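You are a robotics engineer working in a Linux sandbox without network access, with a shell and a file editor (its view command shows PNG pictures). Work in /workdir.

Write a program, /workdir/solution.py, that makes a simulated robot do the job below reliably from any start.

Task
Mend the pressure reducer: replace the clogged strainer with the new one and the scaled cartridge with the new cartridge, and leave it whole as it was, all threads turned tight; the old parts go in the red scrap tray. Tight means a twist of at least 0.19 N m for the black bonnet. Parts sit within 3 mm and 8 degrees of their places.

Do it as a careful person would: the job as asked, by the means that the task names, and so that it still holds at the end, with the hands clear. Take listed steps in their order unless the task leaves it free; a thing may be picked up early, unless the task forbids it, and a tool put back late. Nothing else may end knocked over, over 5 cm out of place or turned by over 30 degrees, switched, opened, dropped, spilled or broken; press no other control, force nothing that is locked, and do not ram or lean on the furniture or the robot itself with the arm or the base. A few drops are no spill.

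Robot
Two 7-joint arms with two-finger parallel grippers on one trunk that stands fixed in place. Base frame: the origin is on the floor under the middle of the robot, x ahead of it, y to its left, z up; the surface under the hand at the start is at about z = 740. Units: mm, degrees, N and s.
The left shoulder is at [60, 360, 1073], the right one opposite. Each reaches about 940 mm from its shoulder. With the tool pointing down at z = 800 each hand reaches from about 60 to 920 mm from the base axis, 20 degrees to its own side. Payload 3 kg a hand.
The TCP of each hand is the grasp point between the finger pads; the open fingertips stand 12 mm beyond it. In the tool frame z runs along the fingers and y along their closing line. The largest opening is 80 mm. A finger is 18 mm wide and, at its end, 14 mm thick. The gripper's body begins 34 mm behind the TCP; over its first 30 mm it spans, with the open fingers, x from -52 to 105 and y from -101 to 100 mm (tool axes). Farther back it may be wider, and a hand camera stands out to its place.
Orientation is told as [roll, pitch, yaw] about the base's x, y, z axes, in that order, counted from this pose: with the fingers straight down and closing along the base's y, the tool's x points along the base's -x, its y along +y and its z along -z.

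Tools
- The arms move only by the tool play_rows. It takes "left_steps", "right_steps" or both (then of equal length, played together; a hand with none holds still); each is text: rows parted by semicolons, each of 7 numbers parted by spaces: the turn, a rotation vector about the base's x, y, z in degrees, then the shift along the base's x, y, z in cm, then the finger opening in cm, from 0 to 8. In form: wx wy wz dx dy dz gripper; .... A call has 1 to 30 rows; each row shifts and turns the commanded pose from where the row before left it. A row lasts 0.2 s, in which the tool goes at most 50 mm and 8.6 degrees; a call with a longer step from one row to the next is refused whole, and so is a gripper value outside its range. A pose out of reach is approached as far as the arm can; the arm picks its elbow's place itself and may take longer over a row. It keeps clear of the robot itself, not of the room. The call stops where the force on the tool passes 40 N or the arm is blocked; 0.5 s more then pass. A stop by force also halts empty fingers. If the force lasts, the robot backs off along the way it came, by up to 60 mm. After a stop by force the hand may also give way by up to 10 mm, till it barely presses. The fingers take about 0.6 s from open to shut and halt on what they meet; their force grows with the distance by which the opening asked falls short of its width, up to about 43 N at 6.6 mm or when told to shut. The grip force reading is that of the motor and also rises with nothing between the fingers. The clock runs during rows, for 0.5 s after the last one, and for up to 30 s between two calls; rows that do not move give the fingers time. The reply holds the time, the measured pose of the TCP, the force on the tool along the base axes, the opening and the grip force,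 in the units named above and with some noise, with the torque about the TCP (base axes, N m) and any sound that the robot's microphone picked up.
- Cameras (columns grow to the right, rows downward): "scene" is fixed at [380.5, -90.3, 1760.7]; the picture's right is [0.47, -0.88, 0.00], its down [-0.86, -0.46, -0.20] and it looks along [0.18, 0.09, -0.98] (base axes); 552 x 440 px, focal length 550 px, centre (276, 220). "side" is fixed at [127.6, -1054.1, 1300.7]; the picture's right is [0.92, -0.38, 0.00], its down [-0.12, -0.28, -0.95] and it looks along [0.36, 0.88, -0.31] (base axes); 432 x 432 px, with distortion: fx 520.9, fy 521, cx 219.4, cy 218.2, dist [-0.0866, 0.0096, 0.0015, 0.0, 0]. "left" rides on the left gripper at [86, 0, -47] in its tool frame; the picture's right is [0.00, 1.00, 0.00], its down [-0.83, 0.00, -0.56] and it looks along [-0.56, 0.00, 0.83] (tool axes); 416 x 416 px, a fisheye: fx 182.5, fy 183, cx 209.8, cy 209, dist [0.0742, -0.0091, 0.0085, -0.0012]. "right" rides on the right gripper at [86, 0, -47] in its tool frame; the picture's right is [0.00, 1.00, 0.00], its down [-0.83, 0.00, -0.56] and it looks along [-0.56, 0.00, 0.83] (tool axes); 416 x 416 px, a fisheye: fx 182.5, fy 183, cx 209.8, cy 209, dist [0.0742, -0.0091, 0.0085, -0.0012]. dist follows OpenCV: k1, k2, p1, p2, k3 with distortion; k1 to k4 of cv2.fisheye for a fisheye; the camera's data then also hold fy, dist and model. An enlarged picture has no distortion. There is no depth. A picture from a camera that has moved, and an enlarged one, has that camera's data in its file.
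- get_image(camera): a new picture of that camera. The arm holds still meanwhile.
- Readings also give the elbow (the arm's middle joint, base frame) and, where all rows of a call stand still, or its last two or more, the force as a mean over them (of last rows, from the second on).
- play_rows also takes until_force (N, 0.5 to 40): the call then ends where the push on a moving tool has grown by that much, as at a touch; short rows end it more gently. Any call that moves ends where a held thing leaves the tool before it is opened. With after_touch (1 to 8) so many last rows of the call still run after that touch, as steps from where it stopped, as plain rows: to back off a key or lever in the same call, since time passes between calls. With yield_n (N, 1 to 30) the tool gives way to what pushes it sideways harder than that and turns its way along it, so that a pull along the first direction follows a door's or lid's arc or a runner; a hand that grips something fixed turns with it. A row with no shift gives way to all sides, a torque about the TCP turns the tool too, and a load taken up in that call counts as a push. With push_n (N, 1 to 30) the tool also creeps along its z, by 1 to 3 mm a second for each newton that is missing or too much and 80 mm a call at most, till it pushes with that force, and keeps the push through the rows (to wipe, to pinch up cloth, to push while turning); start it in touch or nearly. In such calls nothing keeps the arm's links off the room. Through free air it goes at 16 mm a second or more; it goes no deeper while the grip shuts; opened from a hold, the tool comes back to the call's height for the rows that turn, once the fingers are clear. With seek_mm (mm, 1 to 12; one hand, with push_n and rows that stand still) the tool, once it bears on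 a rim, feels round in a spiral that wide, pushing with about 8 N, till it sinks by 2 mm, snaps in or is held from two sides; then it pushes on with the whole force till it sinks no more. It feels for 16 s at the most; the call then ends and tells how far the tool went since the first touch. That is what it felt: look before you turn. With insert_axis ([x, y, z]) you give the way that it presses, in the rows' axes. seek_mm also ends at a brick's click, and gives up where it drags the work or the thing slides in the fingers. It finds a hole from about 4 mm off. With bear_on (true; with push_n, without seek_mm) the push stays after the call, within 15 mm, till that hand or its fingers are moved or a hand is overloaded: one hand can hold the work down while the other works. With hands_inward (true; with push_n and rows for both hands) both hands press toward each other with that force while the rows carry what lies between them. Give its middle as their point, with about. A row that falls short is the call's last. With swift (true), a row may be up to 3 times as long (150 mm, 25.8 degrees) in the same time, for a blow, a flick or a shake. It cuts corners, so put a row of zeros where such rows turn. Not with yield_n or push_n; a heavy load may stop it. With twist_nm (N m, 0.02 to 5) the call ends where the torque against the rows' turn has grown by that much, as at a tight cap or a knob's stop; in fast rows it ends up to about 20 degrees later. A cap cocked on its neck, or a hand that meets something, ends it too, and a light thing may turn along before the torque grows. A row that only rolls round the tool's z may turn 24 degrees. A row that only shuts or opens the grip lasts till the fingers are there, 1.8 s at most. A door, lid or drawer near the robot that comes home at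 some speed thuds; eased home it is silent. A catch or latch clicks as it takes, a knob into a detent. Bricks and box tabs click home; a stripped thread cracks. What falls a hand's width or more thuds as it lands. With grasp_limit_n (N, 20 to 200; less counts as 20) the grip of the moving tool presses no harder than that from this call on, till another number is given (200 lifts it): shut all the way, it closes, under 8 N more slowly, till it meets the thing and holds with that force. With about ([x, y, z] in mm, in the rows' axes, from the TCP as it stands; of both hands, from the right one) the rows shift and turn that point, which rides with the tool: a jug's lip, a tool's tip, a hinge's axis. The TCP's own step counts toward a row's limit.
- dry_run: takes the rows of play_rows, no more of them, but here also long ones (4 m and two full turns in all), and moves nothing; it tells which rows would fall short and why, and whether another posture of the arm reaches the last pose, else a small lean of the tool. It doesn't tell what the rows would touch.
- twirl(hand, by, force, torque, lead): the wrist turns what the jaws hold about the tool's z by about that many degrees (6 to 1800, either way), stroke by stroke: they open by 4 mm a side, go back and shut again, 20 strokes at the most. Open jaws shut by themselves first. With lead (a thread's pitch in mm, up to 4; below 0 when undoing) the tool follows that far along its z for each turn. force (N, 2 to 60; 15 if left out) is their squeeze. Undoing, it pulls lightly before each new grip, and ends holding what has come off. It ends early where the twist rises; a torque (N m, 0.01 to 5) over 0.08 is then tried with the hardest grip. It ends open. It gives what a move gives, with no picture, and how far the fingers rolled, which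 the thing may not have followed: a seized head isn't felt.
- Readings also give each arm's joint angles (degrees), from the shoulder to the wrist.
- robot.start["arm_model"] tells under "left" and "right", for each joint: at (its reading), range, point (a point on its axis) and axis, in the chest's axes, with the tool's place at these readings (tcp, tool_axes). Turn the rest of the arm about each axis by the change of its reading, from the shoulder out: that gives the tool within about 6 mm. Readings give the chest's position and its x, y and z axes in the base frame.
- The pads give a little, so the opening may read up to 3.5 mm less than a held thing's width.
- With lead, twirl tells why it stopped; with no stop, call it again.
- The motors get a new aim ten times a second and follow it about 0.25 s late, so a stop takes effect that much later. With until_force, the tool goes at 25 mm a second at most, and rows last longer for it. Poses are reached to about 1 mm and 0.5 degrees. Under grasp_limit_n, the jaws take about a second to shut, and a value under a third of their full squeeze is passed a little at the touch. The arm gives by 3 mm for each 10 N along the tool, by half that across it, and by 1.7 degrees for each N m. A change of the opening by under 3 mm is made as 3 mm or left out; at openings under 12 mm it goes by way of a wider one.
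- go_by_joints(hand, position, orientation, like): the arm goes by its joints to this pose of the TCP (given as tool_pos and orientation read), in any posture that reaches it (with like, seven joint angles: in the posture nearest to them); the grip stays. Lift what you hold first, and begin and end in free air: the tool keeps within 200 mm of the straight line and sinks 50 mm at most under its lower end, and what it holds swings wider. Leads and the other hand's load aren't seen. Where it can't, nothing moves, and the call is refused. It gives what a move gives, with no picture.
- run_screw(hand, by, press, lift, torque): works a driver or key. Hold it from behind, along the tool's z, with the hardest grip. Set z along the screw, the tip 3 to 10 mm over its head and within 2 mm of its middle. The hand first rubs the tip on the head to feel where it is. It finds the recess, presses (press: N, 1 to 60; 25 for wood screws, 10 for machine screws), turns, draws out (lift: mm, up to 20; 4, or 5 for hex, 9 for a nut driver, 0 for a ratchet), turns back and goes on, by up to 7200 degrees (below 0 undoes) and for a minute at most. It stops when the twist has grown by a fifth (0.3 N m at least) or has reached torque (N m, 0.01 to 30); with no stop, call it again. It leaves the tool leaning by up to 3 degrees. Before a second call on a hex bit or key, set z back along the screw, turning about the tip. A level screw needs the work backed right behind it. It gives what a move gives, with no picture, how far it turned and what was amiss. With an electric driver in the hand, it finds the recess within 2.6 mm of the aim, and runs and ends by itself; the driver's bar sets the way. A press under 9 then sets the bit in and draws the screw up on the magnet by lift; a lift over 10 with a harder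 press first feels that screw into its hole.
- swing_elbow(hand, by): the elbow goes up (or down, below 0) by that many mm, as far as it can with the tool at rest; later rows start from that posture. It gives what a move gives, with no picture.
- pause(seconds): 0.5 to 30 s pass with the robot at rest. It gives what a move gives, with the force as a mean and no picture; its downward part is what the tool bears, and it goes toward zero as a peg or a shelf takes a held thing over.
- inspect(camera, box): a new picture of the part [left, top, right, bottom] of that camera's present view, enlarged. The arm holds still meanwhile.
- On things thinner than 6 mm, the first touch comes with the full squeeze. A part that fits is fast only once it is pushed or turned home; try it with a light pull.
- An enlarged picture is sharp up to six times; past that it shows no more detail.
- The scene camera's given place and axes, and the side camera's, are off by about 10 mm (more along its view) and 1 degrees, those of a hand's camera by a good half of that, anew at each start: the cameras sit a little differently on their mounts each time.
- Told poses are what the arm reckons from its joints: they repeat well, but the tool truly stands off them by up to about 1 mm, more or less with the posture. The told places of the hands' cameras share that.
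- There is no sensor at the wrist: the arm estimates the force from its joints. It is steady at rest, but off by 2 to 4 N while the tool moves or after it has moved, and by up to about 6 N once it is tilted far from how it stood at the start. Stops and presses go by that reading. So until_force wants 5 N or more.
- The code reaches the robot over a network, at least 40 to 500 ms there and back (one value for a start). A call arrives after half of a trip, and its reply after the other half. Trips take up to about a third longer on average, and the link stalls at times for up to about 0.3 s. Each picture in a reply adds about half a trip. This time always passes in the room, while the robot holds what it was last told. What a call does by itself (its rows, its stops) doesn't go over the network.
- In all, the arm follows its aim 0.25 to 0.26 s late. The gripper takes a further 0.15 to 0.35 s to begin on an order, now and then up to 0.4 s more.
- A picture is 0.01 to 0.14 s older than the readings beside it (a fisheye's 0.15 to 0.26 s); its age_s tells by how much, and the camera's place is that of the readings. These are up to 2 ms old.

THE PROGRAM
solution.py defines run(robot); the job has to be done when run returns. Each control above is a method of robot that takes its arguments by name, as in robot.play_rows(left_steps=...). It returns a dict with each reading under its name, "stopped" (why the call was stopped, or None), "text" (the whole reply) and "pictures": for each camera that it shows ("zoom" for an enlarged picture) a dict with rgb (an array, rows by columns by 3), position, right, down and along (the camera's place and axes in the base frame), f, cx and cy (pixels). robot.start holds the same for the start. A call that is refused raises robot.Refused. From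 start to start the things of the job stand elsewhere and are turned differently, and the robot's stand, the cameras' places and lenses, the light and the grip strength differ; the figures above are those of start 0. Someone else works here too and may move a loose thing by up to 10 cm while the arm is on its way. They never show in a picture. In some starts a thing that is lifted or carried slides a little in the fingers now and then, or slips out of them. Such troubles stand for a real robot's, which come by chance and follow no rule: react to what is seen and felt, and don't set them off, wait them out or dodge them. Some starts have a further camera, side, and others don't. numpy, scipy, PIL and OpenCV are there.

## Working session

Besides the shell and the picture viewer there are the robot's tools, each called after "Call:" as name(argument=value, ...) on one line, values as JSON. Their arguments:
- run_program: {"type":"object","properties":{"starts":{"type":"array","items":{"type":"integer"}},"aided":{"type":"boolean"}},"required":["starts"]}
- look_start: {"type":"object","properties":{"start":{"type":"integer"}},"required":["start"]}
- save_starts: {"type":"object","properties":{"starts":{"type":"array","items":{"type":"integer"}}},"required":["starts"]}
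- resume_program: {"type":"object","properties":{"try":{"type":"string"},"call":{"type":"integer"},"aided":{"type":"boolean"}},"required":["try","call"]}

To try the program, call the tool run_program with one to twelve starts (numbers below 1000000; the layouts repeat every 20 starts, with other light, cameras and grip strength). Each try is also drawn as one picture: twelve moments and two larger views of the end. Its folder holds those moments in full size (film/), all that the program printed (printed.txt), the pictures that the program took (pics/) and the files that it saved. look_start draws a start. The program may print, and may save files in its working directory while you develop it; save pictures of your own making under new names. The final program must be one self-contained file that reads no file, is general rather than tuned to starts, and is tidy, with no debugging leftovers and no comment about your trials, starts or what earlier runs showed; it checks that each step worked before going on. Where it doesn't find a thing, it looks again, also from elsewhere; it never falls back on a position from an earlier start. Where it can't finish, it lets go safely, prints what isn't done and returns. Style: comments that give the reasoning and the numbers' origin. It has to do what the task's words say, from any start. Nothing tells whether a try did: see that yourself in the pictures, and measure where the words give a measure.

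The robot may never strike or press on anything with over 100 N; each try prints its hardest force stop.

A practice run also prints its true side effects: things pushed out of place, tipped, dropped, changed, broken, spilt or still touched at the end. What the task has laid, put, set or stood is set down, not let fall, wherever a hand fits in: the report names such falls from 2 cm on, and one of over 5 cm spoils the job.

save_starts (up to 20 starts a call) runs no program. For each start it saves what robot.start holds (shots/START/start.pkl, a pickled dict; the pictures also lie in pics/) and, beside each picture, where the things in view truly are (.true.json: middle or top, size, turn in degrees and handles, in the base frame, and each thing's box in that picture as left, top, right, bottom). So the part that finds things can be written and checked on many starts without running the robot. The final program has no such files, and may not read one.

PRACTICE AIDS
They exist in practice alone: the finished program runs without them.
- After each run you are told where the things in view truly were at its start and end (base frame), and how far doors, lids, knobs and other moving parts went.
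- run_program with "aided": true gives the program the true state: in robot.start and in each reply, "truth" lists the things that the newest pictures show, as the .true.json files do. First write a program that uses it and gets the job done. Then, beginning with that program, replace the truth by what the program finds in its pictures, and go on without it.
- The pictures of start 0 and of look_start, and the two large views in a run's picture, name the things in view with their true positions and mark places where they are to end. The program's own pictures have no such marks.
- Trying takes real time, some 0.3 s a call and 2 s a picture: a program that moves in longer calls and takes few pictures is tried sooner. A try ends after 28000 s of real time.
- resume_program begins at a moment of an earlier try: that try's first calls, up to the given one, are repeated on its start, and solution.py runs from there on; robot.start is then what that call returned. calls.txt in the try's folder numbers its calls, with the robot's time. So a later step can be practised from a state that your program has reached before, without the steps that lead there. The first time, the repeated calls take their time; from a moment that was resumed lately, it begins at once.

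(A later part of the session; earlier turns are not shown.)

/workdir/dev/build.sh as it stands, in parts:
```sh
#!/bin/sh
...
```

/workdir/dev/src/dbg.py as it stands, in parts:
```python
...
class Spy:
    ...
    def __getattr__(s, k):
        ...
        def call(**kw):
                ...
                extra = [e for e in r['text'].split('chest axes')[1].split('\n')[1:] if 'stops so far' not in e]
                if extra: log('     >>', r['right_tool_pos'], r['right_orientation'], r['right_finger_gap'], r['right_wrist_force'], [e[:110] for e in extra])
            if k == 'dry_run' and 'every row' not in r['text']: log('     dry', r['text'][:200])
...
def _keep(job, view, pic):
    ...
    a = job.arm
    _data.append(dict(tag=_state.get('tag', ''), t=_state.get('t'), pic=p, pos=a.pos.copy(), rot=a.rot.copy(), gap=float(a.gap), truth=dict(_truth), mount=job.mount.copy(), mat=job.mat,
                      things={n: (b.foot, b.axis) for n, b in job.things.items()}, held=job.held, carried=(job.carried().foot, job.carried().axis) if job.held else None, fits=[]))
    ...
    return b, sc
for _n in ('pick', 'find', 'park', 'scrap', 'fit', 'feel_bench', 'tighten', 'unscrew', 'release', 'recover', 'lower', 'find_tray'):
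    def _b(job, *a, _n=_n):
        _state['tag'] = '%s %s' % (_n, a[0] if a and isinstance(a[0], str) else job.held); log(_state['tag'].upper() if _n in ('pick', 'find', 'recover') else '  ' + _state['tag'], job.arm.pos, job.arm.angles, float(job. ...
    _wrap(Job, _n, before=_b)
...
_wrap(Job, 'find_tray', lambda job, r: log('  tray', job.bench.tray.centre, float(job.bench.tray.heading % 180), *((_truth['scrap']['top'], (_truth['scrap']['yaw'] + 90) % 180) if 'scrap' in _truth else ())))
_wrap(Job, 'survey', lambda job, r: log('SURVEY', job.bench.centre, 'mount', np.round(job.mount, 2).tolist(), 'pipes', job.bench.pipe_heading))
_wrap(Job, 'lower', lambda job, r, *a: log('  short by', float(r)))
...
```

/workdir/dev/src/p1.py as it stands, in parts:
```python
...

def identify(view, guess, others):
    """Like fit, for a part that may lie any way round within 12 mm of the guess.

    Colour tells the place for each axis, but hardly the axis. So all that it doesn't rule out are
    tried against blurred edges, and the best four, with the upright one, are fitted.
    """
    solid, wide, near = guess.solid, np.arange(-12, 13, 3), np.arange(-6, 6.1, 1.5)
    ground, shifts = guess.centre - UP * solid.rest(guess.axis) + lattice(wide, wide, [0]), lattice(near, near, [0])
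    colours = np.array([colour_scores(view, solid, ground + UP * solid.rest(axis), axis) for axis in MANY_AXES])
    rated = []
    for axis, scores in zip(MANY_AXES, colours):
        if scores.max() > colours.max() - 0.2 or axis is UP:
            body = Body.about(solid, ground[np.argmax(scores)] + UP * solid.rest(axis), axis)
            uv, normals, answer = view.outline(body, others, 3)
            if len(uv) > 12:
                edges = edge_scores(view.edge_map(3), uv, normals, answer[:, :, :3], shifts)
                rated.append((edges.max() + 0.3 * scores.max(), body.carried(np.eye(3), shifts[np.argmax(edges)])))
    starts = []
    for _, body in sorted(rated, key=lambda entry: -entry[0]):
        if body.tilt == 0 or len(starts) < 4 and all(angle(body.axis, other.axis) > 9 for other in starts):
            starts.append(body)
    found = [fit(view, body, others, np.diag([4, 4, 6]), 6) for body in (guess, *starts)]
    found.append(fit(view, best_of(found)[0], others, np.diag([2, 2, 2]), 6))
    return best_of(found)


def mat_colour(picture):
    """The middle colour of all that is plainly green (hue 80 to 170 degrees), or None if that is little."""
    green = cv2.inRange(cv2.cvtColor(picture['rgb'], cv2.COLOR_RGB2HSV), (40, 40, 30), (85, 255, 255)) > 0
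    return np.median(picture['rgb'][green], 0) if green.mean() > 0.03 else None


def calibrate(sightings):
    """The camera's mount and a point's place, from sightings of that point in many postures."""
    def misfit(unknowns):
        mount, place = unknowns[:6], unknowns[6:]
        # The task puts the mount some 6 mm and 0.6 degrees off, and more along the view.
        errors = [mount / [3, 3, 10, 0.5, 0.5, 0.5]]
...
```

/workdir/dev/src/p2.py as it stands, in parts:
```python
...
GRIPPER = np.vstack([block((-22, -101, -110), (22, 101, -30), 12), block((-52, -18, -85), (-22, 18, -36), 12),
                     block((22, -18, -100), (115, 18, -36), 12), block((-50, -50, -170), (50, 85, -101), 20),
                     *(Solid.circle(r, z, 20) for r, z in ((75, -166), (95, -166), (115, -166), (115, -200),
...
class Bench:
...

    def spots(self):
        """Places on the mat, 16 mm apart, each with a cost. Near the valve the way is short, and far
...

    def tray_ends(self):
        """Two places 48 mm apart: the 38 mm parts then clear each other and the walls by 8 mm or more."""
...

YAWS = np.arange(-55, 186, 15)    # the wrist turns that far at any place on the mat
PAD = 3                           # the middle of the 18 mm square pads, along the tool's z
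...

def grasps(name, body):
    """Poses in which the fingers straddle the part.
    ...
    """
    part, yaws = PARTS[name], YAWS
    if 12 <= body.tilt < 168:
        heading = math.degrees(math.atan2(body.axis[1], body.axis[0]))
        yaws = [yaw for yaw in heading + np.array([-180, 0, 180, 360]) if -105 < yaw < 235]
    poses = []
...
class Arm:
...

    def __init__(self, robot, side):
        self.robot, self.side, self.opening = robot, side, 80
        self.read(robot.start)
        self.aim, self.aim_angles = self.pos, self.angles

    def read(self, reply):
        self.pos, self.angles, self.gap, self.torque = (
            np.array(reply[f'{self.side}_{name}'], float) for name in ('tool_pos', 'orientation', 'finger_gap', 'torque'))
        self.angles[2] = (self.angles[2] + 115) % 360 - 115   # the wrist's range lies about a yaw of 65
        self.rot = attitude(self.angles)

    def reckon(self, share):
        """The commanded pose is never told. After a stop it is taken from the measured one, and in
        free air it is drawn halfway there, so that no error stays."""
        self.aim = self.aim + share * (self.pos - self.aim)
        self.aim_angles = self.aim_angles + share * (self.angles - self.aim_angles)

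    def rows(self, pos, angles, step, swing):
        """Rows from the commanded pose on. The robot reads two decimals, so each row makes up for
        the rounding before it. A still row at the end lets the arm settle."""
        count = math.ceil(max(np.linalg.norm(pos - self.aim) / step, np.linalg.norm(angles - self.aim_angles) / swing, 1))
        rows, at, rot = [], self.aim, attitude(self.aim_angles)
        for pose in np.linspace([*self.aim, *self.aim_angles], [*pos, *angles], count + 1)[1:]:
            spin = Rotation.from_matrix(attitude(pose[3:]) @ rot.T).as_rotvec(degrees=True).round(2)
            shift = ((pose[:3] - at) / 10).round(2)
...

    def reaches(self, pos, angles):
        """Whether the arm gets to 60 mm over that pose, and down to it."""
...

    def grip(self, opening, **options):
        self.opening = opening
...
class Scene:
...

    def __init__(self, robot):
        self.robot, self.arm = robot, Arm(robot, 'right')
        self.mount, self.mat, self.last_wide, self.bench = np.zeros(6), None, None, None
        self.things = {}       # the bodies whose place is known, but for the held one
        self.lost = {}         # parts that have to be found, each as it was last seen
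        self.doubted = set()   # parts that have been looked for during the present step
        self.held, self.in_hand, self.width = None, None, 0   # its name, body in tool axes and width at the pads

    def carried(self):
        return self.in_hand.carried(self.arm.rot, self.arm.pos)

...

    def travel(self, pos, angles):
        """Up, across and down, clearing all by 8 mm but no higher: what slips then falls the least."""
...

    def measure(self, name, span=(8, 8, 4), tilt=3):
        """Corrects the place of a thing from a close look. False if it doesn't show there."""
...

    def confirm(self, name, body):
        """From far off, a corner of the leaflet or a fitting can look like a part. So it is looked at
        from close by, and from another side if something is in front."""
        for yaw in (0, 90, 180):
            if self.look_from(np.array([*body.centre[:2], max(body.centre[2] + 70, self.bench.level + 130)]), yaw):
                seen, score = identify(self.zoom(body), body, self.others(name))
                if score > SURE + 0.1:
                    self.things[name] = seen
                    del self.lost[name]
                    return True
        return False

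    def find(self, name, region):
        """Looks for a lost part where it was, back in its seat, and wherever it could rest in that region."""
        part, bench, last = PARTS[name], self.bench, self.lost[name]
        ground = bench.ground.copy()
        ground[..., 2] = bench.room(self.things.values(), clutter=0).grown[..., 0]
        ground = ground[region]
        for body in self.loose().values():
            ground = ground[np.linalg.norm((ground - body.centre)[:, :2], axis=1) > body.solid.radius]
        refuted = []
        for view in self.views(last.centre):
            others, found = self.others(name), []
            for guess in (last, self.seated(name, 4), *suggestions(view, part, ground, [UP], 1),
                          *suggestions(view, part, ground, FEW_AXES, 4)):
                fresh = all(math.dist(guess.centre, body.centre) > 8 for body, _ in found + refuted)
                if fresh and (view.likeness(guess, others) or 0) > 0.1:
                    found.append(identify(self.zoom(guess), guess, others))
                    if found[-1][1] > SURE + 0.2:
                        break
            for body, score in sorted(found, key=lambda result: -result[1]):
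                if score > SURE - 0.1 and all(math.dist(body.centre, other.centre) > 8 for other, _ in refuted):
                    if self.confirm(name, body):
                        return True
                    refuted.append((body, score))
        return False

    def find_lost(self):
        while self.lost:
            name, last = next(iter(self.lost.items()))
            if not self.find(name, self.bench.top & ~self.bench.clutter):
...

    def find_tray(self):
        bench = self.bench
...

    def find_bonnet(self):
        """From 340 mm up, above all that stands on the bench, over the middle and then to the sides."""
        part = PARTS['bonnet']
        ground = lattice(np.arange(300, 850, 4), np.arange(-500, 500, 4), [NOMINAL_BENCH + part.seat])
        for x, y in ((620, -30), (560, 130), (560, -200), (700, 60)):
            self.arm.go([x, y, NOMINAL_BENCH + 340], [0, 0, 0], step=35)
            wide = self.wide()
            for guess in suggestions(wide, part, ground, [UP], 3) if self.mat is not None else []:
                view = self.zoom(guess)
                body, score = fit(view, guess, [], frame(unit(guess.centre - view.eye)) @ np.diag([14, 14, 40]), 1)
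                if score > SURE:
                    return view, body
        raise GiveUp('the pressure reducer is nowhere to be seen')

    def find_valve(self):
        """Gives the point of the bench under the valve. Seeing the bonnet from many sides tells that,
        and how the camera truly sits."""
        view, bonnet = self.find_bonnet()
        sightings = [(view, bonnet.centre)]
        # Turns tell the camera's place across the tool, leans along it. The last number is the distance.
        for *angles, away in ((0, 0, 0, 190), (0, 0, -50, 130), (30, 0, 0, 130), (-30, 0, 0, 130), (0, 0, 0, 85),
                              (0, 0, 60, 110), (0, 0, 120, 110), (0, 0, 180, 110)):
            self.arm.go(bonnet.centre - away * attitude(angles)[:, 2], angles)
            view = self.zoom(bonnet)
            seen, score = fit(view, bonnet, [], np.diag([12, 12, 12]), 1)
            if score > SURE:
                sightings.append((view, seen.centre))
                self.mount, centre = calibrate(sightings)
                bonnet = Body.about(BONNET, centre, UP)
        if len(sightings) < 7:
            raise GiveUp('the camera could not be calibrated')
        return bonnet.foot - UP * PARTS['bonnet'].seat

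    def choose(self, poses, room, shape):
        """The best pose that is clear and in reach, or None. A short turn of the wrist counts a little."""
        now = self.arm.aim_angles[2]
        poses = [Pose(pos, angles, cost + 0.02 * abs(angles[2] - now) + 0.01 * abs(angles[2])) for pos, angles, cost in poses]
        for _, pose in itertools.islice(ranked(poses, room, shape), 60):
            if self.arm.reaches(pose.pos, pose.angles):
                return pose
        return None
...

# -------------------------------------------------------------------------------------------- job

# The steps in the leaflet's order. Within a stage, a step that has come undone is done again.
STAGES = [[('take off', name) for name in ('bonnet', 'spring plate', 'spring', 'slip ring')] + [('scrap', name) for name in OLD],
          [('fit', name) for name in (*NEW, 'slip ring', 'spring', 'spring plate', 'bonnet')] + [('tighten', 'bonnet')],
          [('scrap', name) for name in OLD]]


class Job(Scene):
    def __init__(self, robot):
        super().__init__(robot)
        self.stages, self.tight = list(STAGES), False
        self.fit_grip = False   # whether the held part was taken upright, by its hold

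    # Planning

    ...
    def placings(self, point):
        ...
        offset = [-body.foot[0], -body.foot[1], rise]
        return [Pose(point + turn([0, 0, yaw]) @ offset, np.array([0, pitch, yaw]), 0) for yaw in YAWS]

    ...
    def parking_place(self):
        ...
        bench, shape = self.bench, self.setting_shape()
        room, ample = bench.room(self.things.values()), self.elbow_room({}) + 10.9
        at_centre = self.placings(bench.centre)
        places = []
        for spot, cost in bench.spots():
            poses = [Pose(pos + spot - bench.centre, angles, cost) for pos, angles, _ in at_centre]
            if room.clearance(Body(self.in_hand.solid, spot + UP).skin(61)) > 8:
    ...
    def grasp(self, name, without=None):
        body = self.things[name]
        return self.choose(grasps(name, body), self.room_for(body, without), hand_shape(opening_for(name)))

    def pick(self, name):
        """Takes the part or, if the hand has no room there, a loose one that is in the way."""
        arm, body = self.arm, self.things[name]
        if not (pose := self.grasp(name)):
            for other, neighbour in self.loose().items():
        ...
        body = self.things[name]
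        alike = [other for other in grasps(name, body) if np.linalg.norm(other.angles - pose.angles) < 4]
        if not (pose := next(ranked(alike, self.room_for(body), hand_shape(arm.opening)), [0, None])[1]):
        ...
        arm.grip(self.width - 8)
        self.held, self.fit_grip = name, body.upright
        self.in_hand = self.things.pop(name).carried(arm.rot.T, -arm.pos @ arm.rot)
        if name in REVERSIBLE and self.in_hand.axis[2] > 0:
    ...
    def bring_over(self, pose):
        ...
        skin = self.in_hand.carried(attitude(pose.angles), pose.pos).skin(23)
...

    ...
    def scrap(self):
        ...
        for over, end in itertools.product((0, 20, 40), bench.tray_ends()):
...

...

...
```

View /tmp/a.png

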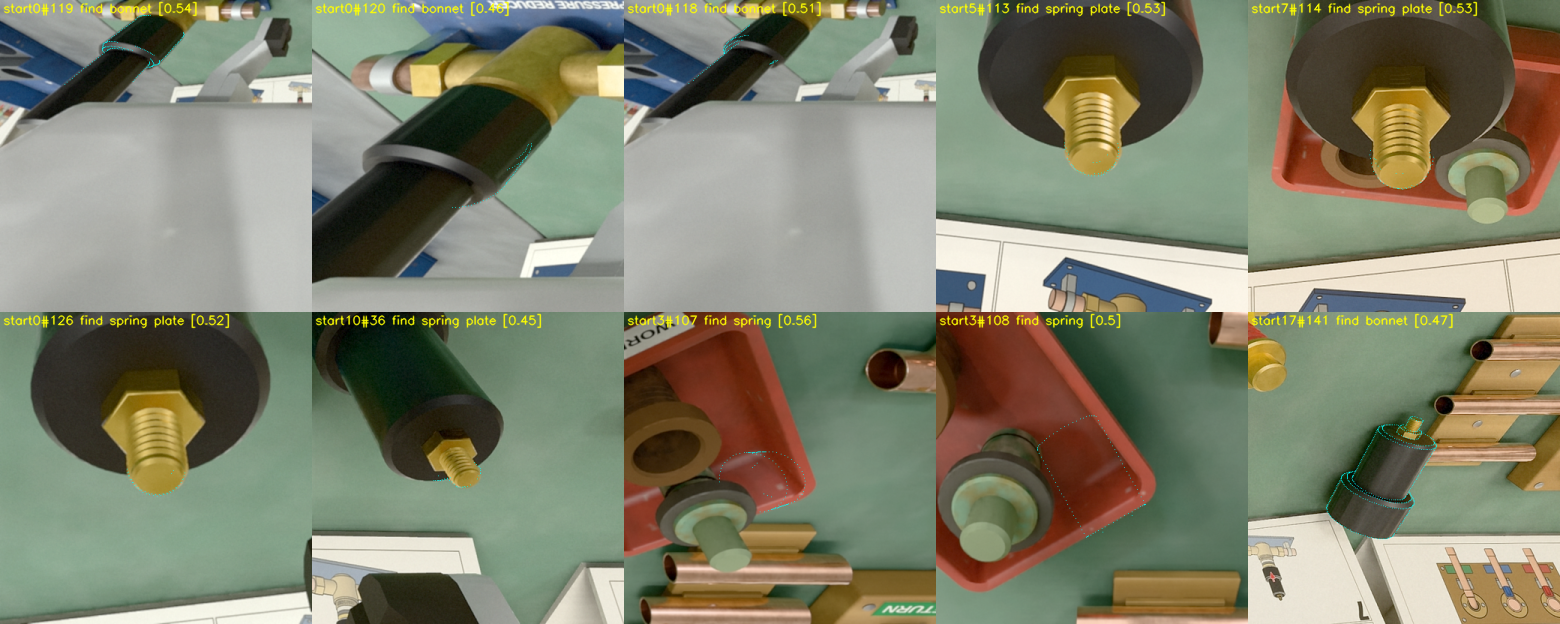

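```bash
cd /workdir/dev; export OMP_NUM_THREADS=1 OPENBLAS_NUM_THREADS=1
cp src/p1.py p1_v2.py; cp src/p2.py p2_v2.py
python - <<'E'
from ed import F
f=F('p1.py')
f.span("def identify(view","def mat_colour(",'''def identify(view, guess, others):
    """Like fit, for a part that may lie any way round near the guess.

    Colour tells the place for each axis, but hardly the axis. So all that it doesn't rule out are
    tried against blurred edges, and the best four, with the upright one, are fitted.
    """
    solid = guess.solid
    wide, near = np.linspace(-1, 1, 9) * max(12, solid.height / 4), np.linspace(-6, 6, 9)
    ground, shifts = guess.centre - UP * solid.rest(guess.axis) + lattice(wide, wide, [0]), lattice(near, near, [0])

    def exposure(points, step):
        # In plain view over a third of the rims shows. A sliver of them would suit anything.
        return min(1, 4 * len(points) * step / (2 * math.pi * solid.rz[:, 0].sum()))

    colours = np.array([colour_scores(view, solid, ground + UP * solid.rest(axis), axis) for axis in MANY_AXES])
    rated = []
    for axis, scores in zip(MANY_AXES, colours):
        if scores.max() > colours.max() - 0.2 or axis is UP:
            body = Body.about(solid, ground[np.argmax(scores)] + UP * solid.rest(axis), axis)
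            uv, normals, answer = view.outline(body, others, 3)
            if len(uv) > 12:
                edges = edge_scores(view.edge_map(3), uv, normals, answer[:, :, :3], shifts) * exposure(uv, 3)
                rated.append((edges.max() + 0.3 * scores.max(), body.carried(np.eye(3), shifts[np.argmax(edges)])))
    starts = []
    for _, body in sorted(rated, key=lambda entry: -entry[0]):
        if body.tilt == 0 or len(starts) < 4 and all(angle(body.axis, other.axis) > 9 for other in starts):
            starts.append(body)

    def fitted(start, span):
        body, score = fit(view, start, others, np.diag(span), 6)
        return body, score * exposure(view.outline(body, others, 3)[0], 3)

    found = [fitted(start, (4, 4, 6)) for start in (guess, *starts)]
    return best_of([*found, fitted(best_of(found)[0], (2, 2, 2))])


''')
f.rep("def exposure(points, step):","def exposure(points):")
f.rep("len(points) * step /","len(points) * 3 /")
f.rep("exposure(uv, 3)","exposure(uv)")
f.rep("exposure(view.outline(body, others, 3)[0], 3)","exposure(view.outline(body, others, 3)[0])")

f=F('p2.py')
f.rep("block((-50, -50, -170), (50, 85, -101), 20)","block((-50, -85, -170), (50, 85, -101), 20)")
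f.span("    def spots(self):","    def tray_ends(self):",'''    def spots(self, arms):
        """Places on the mat, 16 mm apart and handy for those arms, each with a cost. Ahead and to the
        right of the valve, what slips is least likely to roll off the bench or out of reach."""
        inland = ndimage.distance_transform_edt(self.mat)[::4, ::4] * Room.CELL
        return [(spot, 0.04 * math.dist(spot, self.centre + [100, -70, 0])) for spot in self.ground[::4, ::4][inland > 45]
                if 60 < math.dist(spot, self.centre) < 260 and all(arm.handy(spot) for arm in arms)]

''')
f.rep("YAWS = np.arange(-55, 186, 15)    # the wrist turns that far at any place on the mat","YAWS = np.arange(-55, 186, 15)    # the right wrist turns that far at any place on the mat; the left mirrors it")
f.rep("def grasps(name, body):","def grasps(name, body, mirror=1):")
f.rep("part, yaws = PARTS[name], YAWS\n","part, yaws = PARTS[name], mirror * YAWS\n")
f.rep("yaws = [yaw for yaw in heading + np.array([-180, 0, 180, 360]) if -105 < yaw < 235]","yaws = [yaw for yaw in heading + np.arange(-360, 361, 180) if -105 < mirror * yaw < 235]")
f.span("    def __init__(self, robot, side):","    def reckon(",'''    def __init__(self, robot, side):
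        self.robot, self.side, self.opening = robot, side, 80
        self.mirror = 1 if side == 'right' else -1
        self.rest = np.array([400, -480 * self.mirror, NOMINAL_BENCH + 410])   # out of the other's way
        self.mount, self.mat, self.last_wide = np.zeros(6), None, None         # of its camera
        self.read(robot.start)
        self.aim, self.aim_angles = self.pos, self.angles

    def read(self, reply):
        self.pos, self.angles, self.gap, self.torque = (
            np.array(reply[f'{self.side}_{name}'], float) for name in ('tool_pos', 'orientation', 'finger_gap', 'torque'))
        lowest = self.mirror * YAWS.mean() - 180
        self.angles[2] = (self.angles[2] - lowest) % 360 + lowest
        self.rot = attitude(self.angles)

    def offset(self, point):
        """The level way from the shoulder to the point."""
        return point[:2] - [60, -360 * self.mirror]

    def handy(self, point):
        """Pointing down, the hand gets 805 mm from the shoulder at the bench, and less higher up."""
        return np.linalg.norm(self.offset(point)) < 765

''')
f.span("    def reaches(self","    def grip(",'''    def reaches(self, pos, angles, height):
        """Whether the arm gets to that height over the pose, and down to it."""
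        over = max(height - pos[2], 0)
        rows = self.rows(pos + over * UP, np.array(angles, float), 100, 30) + [[0, 0, 0, 0, 0, -over / 10]]
        return 'every row is in reach' in self.robot.dry_run(**self.steps(rows))['text']

''')
f.span("    def __init__(self, robot):\n        self.robot, self.arm = robot","    def carried(self):",'''    def __init__(self, robot):
        self.robot, self.left, self.right = robot, Arm(robot, 'left'), Arm(robot, 'right')
        self.arm, self.bench = self.right, None
        self.things = {}       # the bodies whose place is known, but for the held one
        self.lost = {}         # parts that have to be found, each as it was last seen
        self.fallen = None     # the one of them that slipped out of the fingers
        self.doubted = set()   # parts that have been looked for during the present step
        self.held, self.in_hand, self.width = None, None, 0   # its name, body in tool axes and width at the pads

''')
f.span("    def travel(self","    def measure(self, name",'''    def room(self):
        return self.bench.room([*self.things.values(), *self.lost.values()])

    def free_height(self):
        """The empty hand passes over the tallest part, wherever on the mat someone may have put that."""
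        return 0 if self.held else self.bench.level + BONNET.height + 25

    def travel(self, pos, angles):
        """Up, across and down, clearing all by 8 mm but no higher: what slips then falls the least."""
        arm, room, shape = self.arm, self.room(), self.shape(max(self.arm.opening, self.arm.gap))
        start, end = np.array([*arm.aim[:2], 0, *arm.aim_angles]), np.array([*pos[:2], 0, *angles])
        path = np.linspace(start, end, int(np.linalg.norm(end - start) / 4) + 2)
        height = max(self.free_height(), *(room.rise(pose[:3] + shape @ attitude(pose[3:]).T)[3] + 8 for pose in path))
        step = 12 if self.held else 30
        arm.rise(height, step)
        arm.go([*pos[:2], max(height, pos[2])], angles, step)
        arm.reckon(0.5)
        if height > pos[2] and arm.go(pos, angles, step, until_force=12):
            raise Trouble('the hand met something on the way down')
        if self.held and not self.gripping():
            raise Trouble('it slipped out')

    def take_arm_for(self, point):
        """The right arm does the job. The left one only fetches what has got out of its reach."""
        arm = self.left if point[1] > 0 and not self.right.handy(point) else self.right
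        if arm is not self.arm and not self.held:
            self.travel(self.arm.rest, [0, 0, 0])
            self.arm = arm

    def view(self, picture):
        arm = self.arm
        return View(picture, arm.mount, Hand(arm.pos, arm.rot, arm.gap), arm.mat)

    def wide(self):
        arm = self.arm
        picture = self.robot.get_image(camera=arm.side)['pictures'][arm.side]
        if self.bench is None:
            arm.mat = mat_colour(picture)
        arm.last_wide = self.view(picture)
        return arm.last_wide

    def zoom(self, body):
        """An enlarged view, 110 mm wide or more: finer detail than that isn't in the outlines."""
        arm, old = self.arm, self.arm.last_wide   # the camera rides on the hand, so an older view can aim it
        centre = old.hand.pos + (body.centre - arm.pos) @ arm.rot @ old.hand.rot.T
        size, half = old.rgb.shape[0], max(55, body.solid.height / 2 + 20)
        side = int(np.clip(2 * old.picture['f'] * math.atan(half / math.dist(centre, old.eye)), size / 6, size * 0.6))
        left, top = (int(at) for at in np.clip(old.project(centre) - side / 2, 0, size - side))
        return self.view(self.robot.inspect(camera=arm.side, box=[left, top, left + side, top + side])['pictures']['zoom'])

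    def look_from(self, pos, angles):
        """Takes the hand there, or higher if something is in the way. False if that is out of reach."""
        shape = self.shape(self.arm.opening) @ attitude(angles).T
        pos = pos + UP * max(0, self.room().rise(pos + shape)[-1] + 15, self.free_height() - pos[2])
        if reached := self.arm.reaches(pos, angles, 0):
            self.travel(pos, angles)
        return reached

    def views(self, near):
        """Wide views: from where the hand is, from over that point, and from one vantage after another."""
        yield self.wide()
        for pos in (np.array([near[0] + 40, near[1], self.bench.level + 190]), *(self.bench.centre + VANTAGES)):
            self.take_arm_for(pos)
            if self.look_from(pos, [0, 0, 0]):
                yield self.wide()

''')
f.span("    def confirm(self","    def find_tray(self):",'''    def confirm(self, name, body):
        """From far off, a corner of the leaflet or a fitting can look like a part. So it is looked at
        from close by: from other sides if something is in front, and leaning back if it is far out."""
        self.lost[name] = body
        self.take_arm_for(body.centre)
        arm = self.arm
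        bearing = math.degrees(math.atan2(*arm.offset(body.centre)[::-1]))
        for angles in ([0, 0, 0], [0, -30, bearing], [0, 0, 90 * arm.mirror], [0, 0, 180 * arm.mirror]):
            if self.look_from(body.centre - 100 * attitude(angles)[:, 2], angles):
                seen, score = identify(self.zoom(body), body, self.others(name))
                if score > SURE + 0.1:
                    self.things[name] = seen
                    del self.lost[name]
                    return True
        return False

    def recheck(self, name):
        """Looks whether the part is still where it was left. If not, it counts as lost."""
        body = self.things.pop(name)
        self.confirm(name, body)

    def find(self, name, region):
        """Looks for a lost part where it was, back in its seat, and wherever it could rest in that region."""
        part, bench, last = PARTS[name], self.bench, self.lost[name]
        ground = bench.ground.copy()
        ground[..., 2] = bench.room([], clutter=0).grown[..., 0]
        ground = ground[region & (ground[..., 2] < bench.level + 10)]
        for body in self.loose().values():
            ground = ground[np.linalg.norm((ground - body.centre)[:, :2], axis=1) > body.solid.radius]
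        if part.key == 'red':   # a corner of the tray would pass for it
            ground = ground[within(ground, *bench.tray, TRAY_HALF) < -8]
        refuted = []
        for view in self.views(last.centre):
            others, found = self.others(name), []
            for guess in (last, self.seated(name, 4), *suggestions(view, part, ground, [UP], 1),
                          *suggestions(view, part, ground, FEW_AXES, 4)):
                fresh = all(math.dist(guess.centre, body.centre) > 8 for body, _ in found + refuted)
                if fresh and (view.likeness(guess, others) or 0) > 0.1:
                    found.append(identify(self.zoom(guess), guess, others))
                    if found[-1][1] > SURE + 0.2:
                        break
            # A doubtful one is only followed up if it is the best in this view.
            for rank, (body, score) in enumerate(sorted(found, key=lambda result: -result[1])):
                if score > SURE - 0.1 * (rank == 0) and all(math.dist(body.centre, other.centre) > 8 for other, _ in refuted):
                    if self.confirm(name, body):
                        return True
                    self.lost[name] = last
                    refuted.append((body, score))
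        return False

    def find_lost(self):
        while self.lost:
            name, last = next(iter(self.lost.items()))
            if not self.find(name, self.bench.top & ~self.bench.clutter):
                if name == self.fallen or not (self.in_valve(last) or self.in_tray(last)):
                    raise GiveUp(f'the {name} is nowhere to be seen')
                self.things[name] = self.lost.pop(name)   # it has gone nowhere else, so it is hidden there
            if name == self.fallen:
                # In its fall it may have knocked the top part off the valve.
                self.fallen = None
                stack = [other for other in self.things if other in PARTS and other not in self.loose()]
                if stack and name not in stack:
                    self.recheck(max(stack, key=lambda other: self.things[other].skin(61)[:, 2].max()))

''')
f.span("    def find_bonnet(self):","# -------------------------------------------------------------------------------------------- job",'''    def find_bonnet(self):
        """From 340 mm up, above all that stands on the bench, over the middle and then to the sides."""
        arm, part = self.arm, PARTS['bonnet']
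        ground = lattice(np.arange(300, 850, 4), np.arange(-500, 500, 4), [NOMINAL_BENCH + part.seat])
        for x, y in ((620, -30), (560, 130), (560, -200), (700, -100)):
            arm.go([x, y * arm.mirror, NOMINAL_BENCH + 340], [0, 0, 0], step=35)
            wide = self.wide()
            for guess in suggestions(wide, part, ground, [UP], 3) if arm.mat is not None else []:
                view = self.zoom(guess)
                body, score = fit(view, guess, [], frame(unit(guess.centre - view.eye)) @ np.diag([14, 14, 40]), 1)
                if score > SURE:
                    return view, body
        raise GiveUp('the pressure reducer is nowhere to be seen')

    def find_valve(self):
        """Gives the point of the bench under the valve. Seeing the bonnet from many sides tells that,
        and how the camera truly sits."""
        arm, (view, bonnet) = self.arm, self.find_bonnet()
        sightings = [(view, bonnet.centre)]
        # Turns tell the camera's place across the tool, leans along it. The last number is the distance.
        for roll, yaw, away in ((0, 0, 190), (0, -50, 130), (30, 0, 130), (-30, 0, 130), (0, 0, 85),
                                (0, 60, 110), (0, 120, 110), (0, 180, 110)):
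            angles = arm.mirror * np.array([roll, 0, yaw])
            with contextlib.suppress(OutOfReach):
                arm.go(bonnet.centre - away * attitude(angles)[:, 2], angles)
            view = self.zoom(bonnet)
            seen, score = fit(view, bonnet, [], np.diag([12, 12, 12]), 1)
            if score > SURE:
                sightings.append((view, seen.centre))
                arm.mount, centre = calibrate(sightings)
                bonnet = Body.about(BONNET, centre, UP)
        if len(sightings) < 7:
            raise GiveUp('the camera could not be calibrated')
        arm.go([*arm.aim[:2], NOMINAL_BENCH + 300], [0, 0, 0])
        return bonnet.foot - UP * PARTS['bonnet'].seat

    def choose(self, poses, room, shape):
        """The best pose that is clear and in reach, or None. A short turn of the wrist counts a little."""
        now = self.arm.aim_angles[2]
        poses = [Pose(pos, angles, cost + 0.02 * abs(angles[2] - now) + 0.01 * abs(angles[2])) for pos, angles, cost in poses]
        for _, pose in itertools.islice(ranked(poses, room, shape), 60):
            if self.arm.reaches(pose.pos, pose.angles, max(pose.pos[2] + 60, self.free_height())):
                return pose
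        return None

    def feel_bench(self):
        """The camera tells heights to 2 mm, and the fingertips have no more than that to spare. So they
        touch the mat. Gives its level."""
        arm, bench = self.arm, self.bench
        arm.opening = 20
        poses = [Pose(spot + 22 * UP, np.array([0, 0, yaw]), cost) for spot, cost in bench.spots([arm]) for yaw in (0, 90)]
        if pose := self.choose(poses, self.room(), hand_shape(arm.opening) + 8 * UP):
            self.travel(pose.pos, pose.angles)
            touched = arm.go(pose.pos - 16 * UP, step=1, until_force=6)
            arm.go(arm.pos - 3 * UP, step=1)   # the stop lets the hand ease off; this presses with 9 N at most
            level = arm.pos[2] - 12
            arm.go(pose.pos)
            if touched and abs(level - bench.level) < 4.5:
                return level
        return bench.level   # something was under the fingers, so the camera's word has to do

    def survey(self):
        """Maps the bench. Nothing is taken apart unless all that the job needs is at hand."""
        left, right, centres, views = self.left, self.right, {}, []
        for self.arm, other in ((left, right), (right, left)):
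            other.go(other.rest, [0, 0, 0], step=35)
            centres[self.arm] = centre = self.find_valve()
        for vantage in reversed(VANTAGES[:4]):
            right.go(centre + vantage, step=30)
            views.append(self.wide())
        self.bench = bench = Bench(centre, views)
        self.things = {name: self.seated(name) for name in PARTS if name not in NEW}
        self.things['valve'] = Body(VALVE, centre + UP * VALVE_FOOT)
        self.things['pipes'] = Body.about(PIPES, centre + UP * PIPES_HEIGHT, direction(90, bench.pipe_heading))
        self.find_tray()
        bench.clutter &= within(bench.ground, *bench.tray, TRAY_HALF) < -14
        for name in NEW:
            self.lost[name] = Body(PARTS[name].solid, centre)
            if not self.find(name, bench.top):
                raise GiveUp(f'the {name} is nowhere to be seen')
            bench.explain(self.things[name])
        self.take_arm_for(centre)
        # All heights, and both cameras, are corrected by what the fingers feel.
        level = self.feel_bench()
        for arm, seen in centres.items():
            arm.mount[:3] += UP * (level - seen[2]) @ arm.last_wide.told
        rise = UP * (level - bench.level)
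        bench.centre, bench.ground = centre + rise, bench.ground + rise
        bench.tray = Tray(bench.tray.centre + rise, bench.tray.heading)
        self.things = {name: body.carried(np.eye(3), rise) for name, body in self.things.items()}


''')
f.span("# The steps in the leaflet's order.","    # Planning",'''# The steps in the leaflet's order.
TAKE_OFF = [('take off', name) for name in ('bonnet', 'spring plate', 'spring', 'slip ring')]
SCRAP = [('scrap', name) for name in OLD]
REBUILD = [('fit', name) for name in (*NEW, 'slip ring', 'spring', 'spring plate', 'bonnet')] + [('tighten', 'bonnet')]


class Job(Scene):
    def __init__(self, robot):
        super().__init__(robot)
        self.emptied, self.tight = False, False
        self.fit_grip = False   # whether the right hand took the held part upright, by its hold

''')
f.rep("np.array([0, pitch, yaw]), 0) for yaw in YAWS]","np.array([0, pitch, yaw]), 0) for yaw in self.arm.mirror * YAWS]")
f.rep("room, ample = bench.room(self.things.values()), self.elbow_room({}) + 10.9","room, ample = self.room(), self.elbow_room({}) + 10.9")
f.rep("for spot, cost in bench.spots():\n            poses","for spot, cost in bench.spots([self.arm, self.right]):\n            poses")
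f.rep("return self.choose(grasps(name, body), self.room_for","return self.choose(grasps(name, body, self.arm.mirror), self.room_for")
f.rep("        arm, body = self.arm, self.things[name]\n        if not (pose := self.grasp(name)):","        body = self.things[name]\n        self.take_arm_for(body.centre)\n        arm = self.arm\n        if not (pose := self.grasp(name)):")
f.rep("for other in grasps(name, body) if","for other in grasps(name, body, arm.mirror) if")
f.rep("self.held, self.fit_grip = name, body.upright\n","self.held, self.fit_grip = name, body.upright and arm is self.right\n")
f.rep("max(0, self.bench.room(self.things.values()).rise(skin)[1])","max(0, self.room().rise(skin)[1])")
f.rep("bench.room(self.things.values()), self.setting_shape())","self.room(), self.setting_shape())")
f.span("    def recover(self):","    def withdraw(self):",'''    def undone(self):
        steps = SCRAP + REBUILD if self.emptied else TAKE_OFF + SCRAP
        return [step for step in steps if not self.is_done(*step)] + ([] if self.emptied else REBUILD)

    def recover(self):
        """After a trouble: opens fingers that hold nothing or can't lift it, and rises."""
        arm = self.arm
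        arm.read(self.robot.pause(seconds=2))
        if self.held and (not self.gripping() or self.held == 'bonnet' and self.on_thread(self.carried())):
            self.lost[self.held], self.fallen, self.held = self.carried(), self.held, None
        if not self.held:
            arm.grip(min(80, max(arm.opening, arm.gap + 20)))
        arm.rise(arm.aim[2] + 30, step=8)

    def work_through(self, steps):
        """Works on the first step that isn't done, or has come undone, till all are; with 20 goes to spare."""
        doing = {'take off': self.take_off, 'scrap': self.scrap, 'fit': self.fit, 'tighten': self.tighten}
        troubled = False
        for _ in range(len(steps) + 21):
            try:
                if troubled:
                    troubled = False
                    self.recover()
                self.find_lost()
                verb, name = next((step for step in steps if not self.is_done(*step)), (None, None))
                if verb is None:
                    return
                if not self.held:
                    self.pick(name)
                # A part that lay, or was only in the way, is first stood on the mat.
                doing[verb]() if self.held == name and self.fit_grip else self.park()
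                self.doubted.clear()
            except Trouble as trouble:
                print(f'Trouble: {trouble}')
                troubled = True
        raise GiveUp('it keeps going wrong')

    def mend(self):
        self.survey()
        self.work_through(TAKE_OFF + SCRAP)
        self.emptied = True
        self.work_through(REBUILD)
        for name in OLD:
            self.recheck(name)
        self.work_through(SCRAP)

''')
f.span("        left = [step for stage","    job.withdraw()",'''        print(f'Stopped: {reason}. Not done:', ', '.join(f'{verb} the {name}' for verb, name in job.undone()))
''')
f=F('dbg.py')
f.rep("mount=job.mount.copy(), mat=job.mat,","mount=a.mount.copy(), mat=a.mat, side=a.side,")
f.rep("np.round(job.mount, 2).tolist()","np.round(job.right.mount, 2).tolist(), np.round(job.left.mount, 2).tolist()")
f.rep("""                if extra: log('     >>', r['right_tool_pos'], r['right_orientation'], r['right_finger_gap'], r['right_wrist_force'],""","""                sd = _state['job'].arm.side
                if extra: log('     >>', r[sd + '_tool_pos'], r[sd + '_orientation'], r[sd + '_finger_gap'], r[sd + '_wrist_force'],""")
f.rep("'  ' + _state['tag'], job.arm.pos","'  ' + _state['tag'], job.arm.side[0], job.arm.pos")
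f.rep("'lower', 'find_tray'):","'lower', 'find_tray', 'confirm', 'recheck'):")
f.rep("        _state['tag'] = '%s %s' % (_n,","        _state['tag'] = '%s %s' % ('find' if _n == 'confirm' else _n,")
f.rep("log(_state['tag'].upper() if _n in ('pick', 'find', 'recover') else '  ' + _state['tag']","log(_state['tag'].upper() if _n in ('pick', 'find', 'recover') else '  confirm' if _n == 'confirm' else '  ' + _state['tag']")
E
./build.sh; grep -n "self.mount\|self.mat\b\|self.last_wide\|stages" src/p2.py
cat > src/x3.py <<'E'

# lets held parts fall now and then, behind the program's back, to practise the recovery
_Spy = Spy
class Spy(_Spy):
    def __init__(s, robot):
        _Spy.__init__(s, robot)
        s.rng = np.random.default_rng(int(abs(robot.start['right_tool_pos'][0]) * 10) + SEED); s.count = 0
    def __getattr__(s, k):
        f = _Spy.__getattr__(s, k)
        if k != 'play_rows': return f
        def call(**kw):
            job = _state['job']; key = job.arm.side + '_steps'
            rows = [r.split() for r in kw[key].split(';')] if key in kw else []
            if job.held and len(kw) == 1 and len(rows) > 5 and _state['tag'].split()[0] in ('park', 'fit', 'scrap') and s.count < MOST and s.rng.random() < RATE:
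                n = int(s.rng.integers(2, len(rows) - 1)); s.count += 1
                f(**{key: '; '.join(' '.join(r) for r in rows[:n])})
                f(**{key: '0 0 0 0 0 0 %.2f' % min(8, job.width / 10 + 1.6)})
                r = dict(f(**{key: '0 0 0 0 0 0 %s' % rows[0][6]}))
                log('SLIP!', job.held, r[job.arm.side + '_tool_pos'])
                r['stopped'] = 'the held thing left the tool'
                return r
            return f(**kw)
        return call
SEED, RATE, MOST = 1, 0.1, 3
E
```

```text
70:        self.mat = self.top & (np.arange(len(reach)) >= columns[0]) & (np.arange(len(reach)) <= columns[-1])
71:        self.clutter = self.mat & ~bare
101:        inland = ndimage.distance_transform_edt(self.mat)[::4, ::4] * Room.CELL
180:        self.mount, self.mat, self.last_wide = np.zeros(6), None, None         # of its camera
```

Call:
run_program(starts=[17], aided=true)

```text
start 17: the program ran to its end; ended at 705 s after 434 calls; force stops 0; side effects: none; picture: runs/022_start17/film.png
truly, at the start (base frame, mm): new strainer middle [472.0, 4.0, 759.0], turned 91.0 degrees; new cartridge middle [718.0, -144.0, 769.0], turned -159.0 degrees; black bonnet middle [535.0, -35.0, 857.0], turned -90.0 degrees; scrap top [475.0, 161.0, 744.0], turned -97.0 degrees; long cut tube middle [592.0, 260.0, 754.0], turned 0.0 degrees; long cut tube middle [640.0, 260.0, 754.0], turned 0.0 degrees; red-handled ball valve middle [504.0, 349.0, 765.0], turned -84.0 degrees; long cut tube middle [688.0, 260.0, 754.0], turned 0.0 degrees; red scrap tray middle [475.0, 161.0, 754.0], turned -97.0 degrees; bright copper tee middle [447.0, 286.0, 749.0], turned 175.0 degrees; bright end cap middle [452.0, 395.0, 747.0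], turned 90.0 degrees; bright copper elbow middle [517.0, 456.0, 749.0], turned 155.0 degrees; bright end cap middle [444.0, 450.0, 747.0], turned 90.0 degrees
truly, at the end (base frame, mm): new strainer middle [535.0, -34.0, 803.0], turned 90.0 degrees; new cartridge middle [536.0, -35.0, 818.0], turned -159.0 degrees; black bonnet middle [535.0, -35.0, 857.0], turned 92.0 degrees; clogged strainer middle [499.0, 156.0, 763.0], turned -165.0 degrees; scaled cartridge middle [452.0, 163.0, 773.0], turned -91.0 degrees; scrap top [475.0, 161.0, 744.0], turned -97.0 degrees; red scrap tray middle [475.0, 161.0, 754.0], turned -97.0 degrees; long cut tube middle [592.0, 260.0, 754.0], turned 0.0 degrees; bright copper tee middle [447.0, 286.0, 749.0], turned 175.0 degrees; long cut tube middle [640.0, 260.0, 754.0], turned 0.0 degrees; red-handled ball valve middle [504.0, 349.0, 765.0], turned -84.0 degrees; long cut tube middle [688.0, 260.0, 754.0], turned 0.0 degrees; bright end cap middle [452.0, 395.0, 747.0], turned 90.0 degrees; blue-handled ball valve middle [484.0, 562.0, 765.0], turned -98.0 degrees; bright end cap middle [444.0, 450.0, 747.0], turned 90.0 degrees; bright end cap middle [450.0, 505.0, 747.0], turned 90.0 degrees
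Done.
```

```bash
cd /workdir && ls && ls dev dev/src && wc -l dev/src/*.py && cat dev/build.sh && cat dev/src/x3.py 2>/dev/null || cat dev/x3.py
```

```text
__pycache__
dev
mont.py
pics
runs
shots
solution.py
start0
dev:
a1.py
b1.py
b2.py
b3.py
ba.py
ba2.py
build.sh
c1.py
c2.py
col.py
colours.pkl
data.py
e1.py
e10.py
e2.py
e3.py
e4.py
e5.py
e6.py
e7.py
e8.py
e9.py
ed.py
hough.py
idn.py
lib0.py
maps.py
models.py
mounts.pkl
moves.py
out.pkl
p1_old.py
p1_v2.py
p2_old.py
p2_v2.py
sh2.py
show.py
sight.pkl
sol.py
springs.pkl
src
summ.py
t1.py
t10.py
t2.py
t3.py
t4.py
t5.py
t6.py
t7.py
t8.py
t9.py
vis.py

dev/src:
dbg.py
p1.py
p2.py
x1.py
x2.py
x3.py
   96 dev/src/dbg.py
  575 dev/src/p1.py
  912 dev/src/p2.py
   36 dev/src/x1.py
   40 dev/src/x2.py
   24 dev/src/x3.py
 1683 total
#!/bin/sh
cd /workdir/dev/src
if [ "$1" = clean ]; then cat p1.py p2.py > /workdir/solution.py; else cat p1.py p2.py dbg.py $1 > /workdir/solution.py; fi
cat p1.py p2.py > /workdir/dev/sol.py
python -m py_compile /workdir/solution.py && python -m pyflakes /workdir/dev/sol.py 2>/dev/null

# lets held parts fall now and then, behind the program's back, to practise the recovery
_Spy = Spy
class Spy(_Spy):
    def __init__(s, robot):
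        _Spy.__init__(s, robot)
        s.rng = np.random.default_rng(int(abs(robot.start['right_tool_pos'][0]) * 10) + SEED); s.count = 0
    def __getattr__(s, k):
        f = _Spy.__getattr__(s, k)
        if k != 'play_rows': return f
        def call(**kw):
            job = _state['job']; key = job.arm.side + '_steps'
            rows = [r.split() for r in kw[key].split(';')] if key in kw else []
            if job.held and len(kw) == 1 and len(rows) > 5 and _state['tag'].split()[0] in ('park', 'fit', 'scrap') and s.count < MOST and s.rng.random() < RATE:
                n = int(s.rng.integers(2, len(rows) - 1)); s.count += 1
                f(**{key: '; '.join(' '.join(r) for r in rows[:n])})
                f(**{key: '0 0 0 0 0 0 %.2f' % min(8, job.width / 10 + 1.6)})
                r = dict(f(**{key: '0 0 0 0 0 0 %s' % rows[0][6]}))
                log('SLIP!', job.held, r[job.arm.side + '_tool_pos'])
                r['stopped'] = 'the held thing left the tool'
                return r
            return f(**kw)
        return call
SEED, RATE, MOST = 1, 0.1, 3
```

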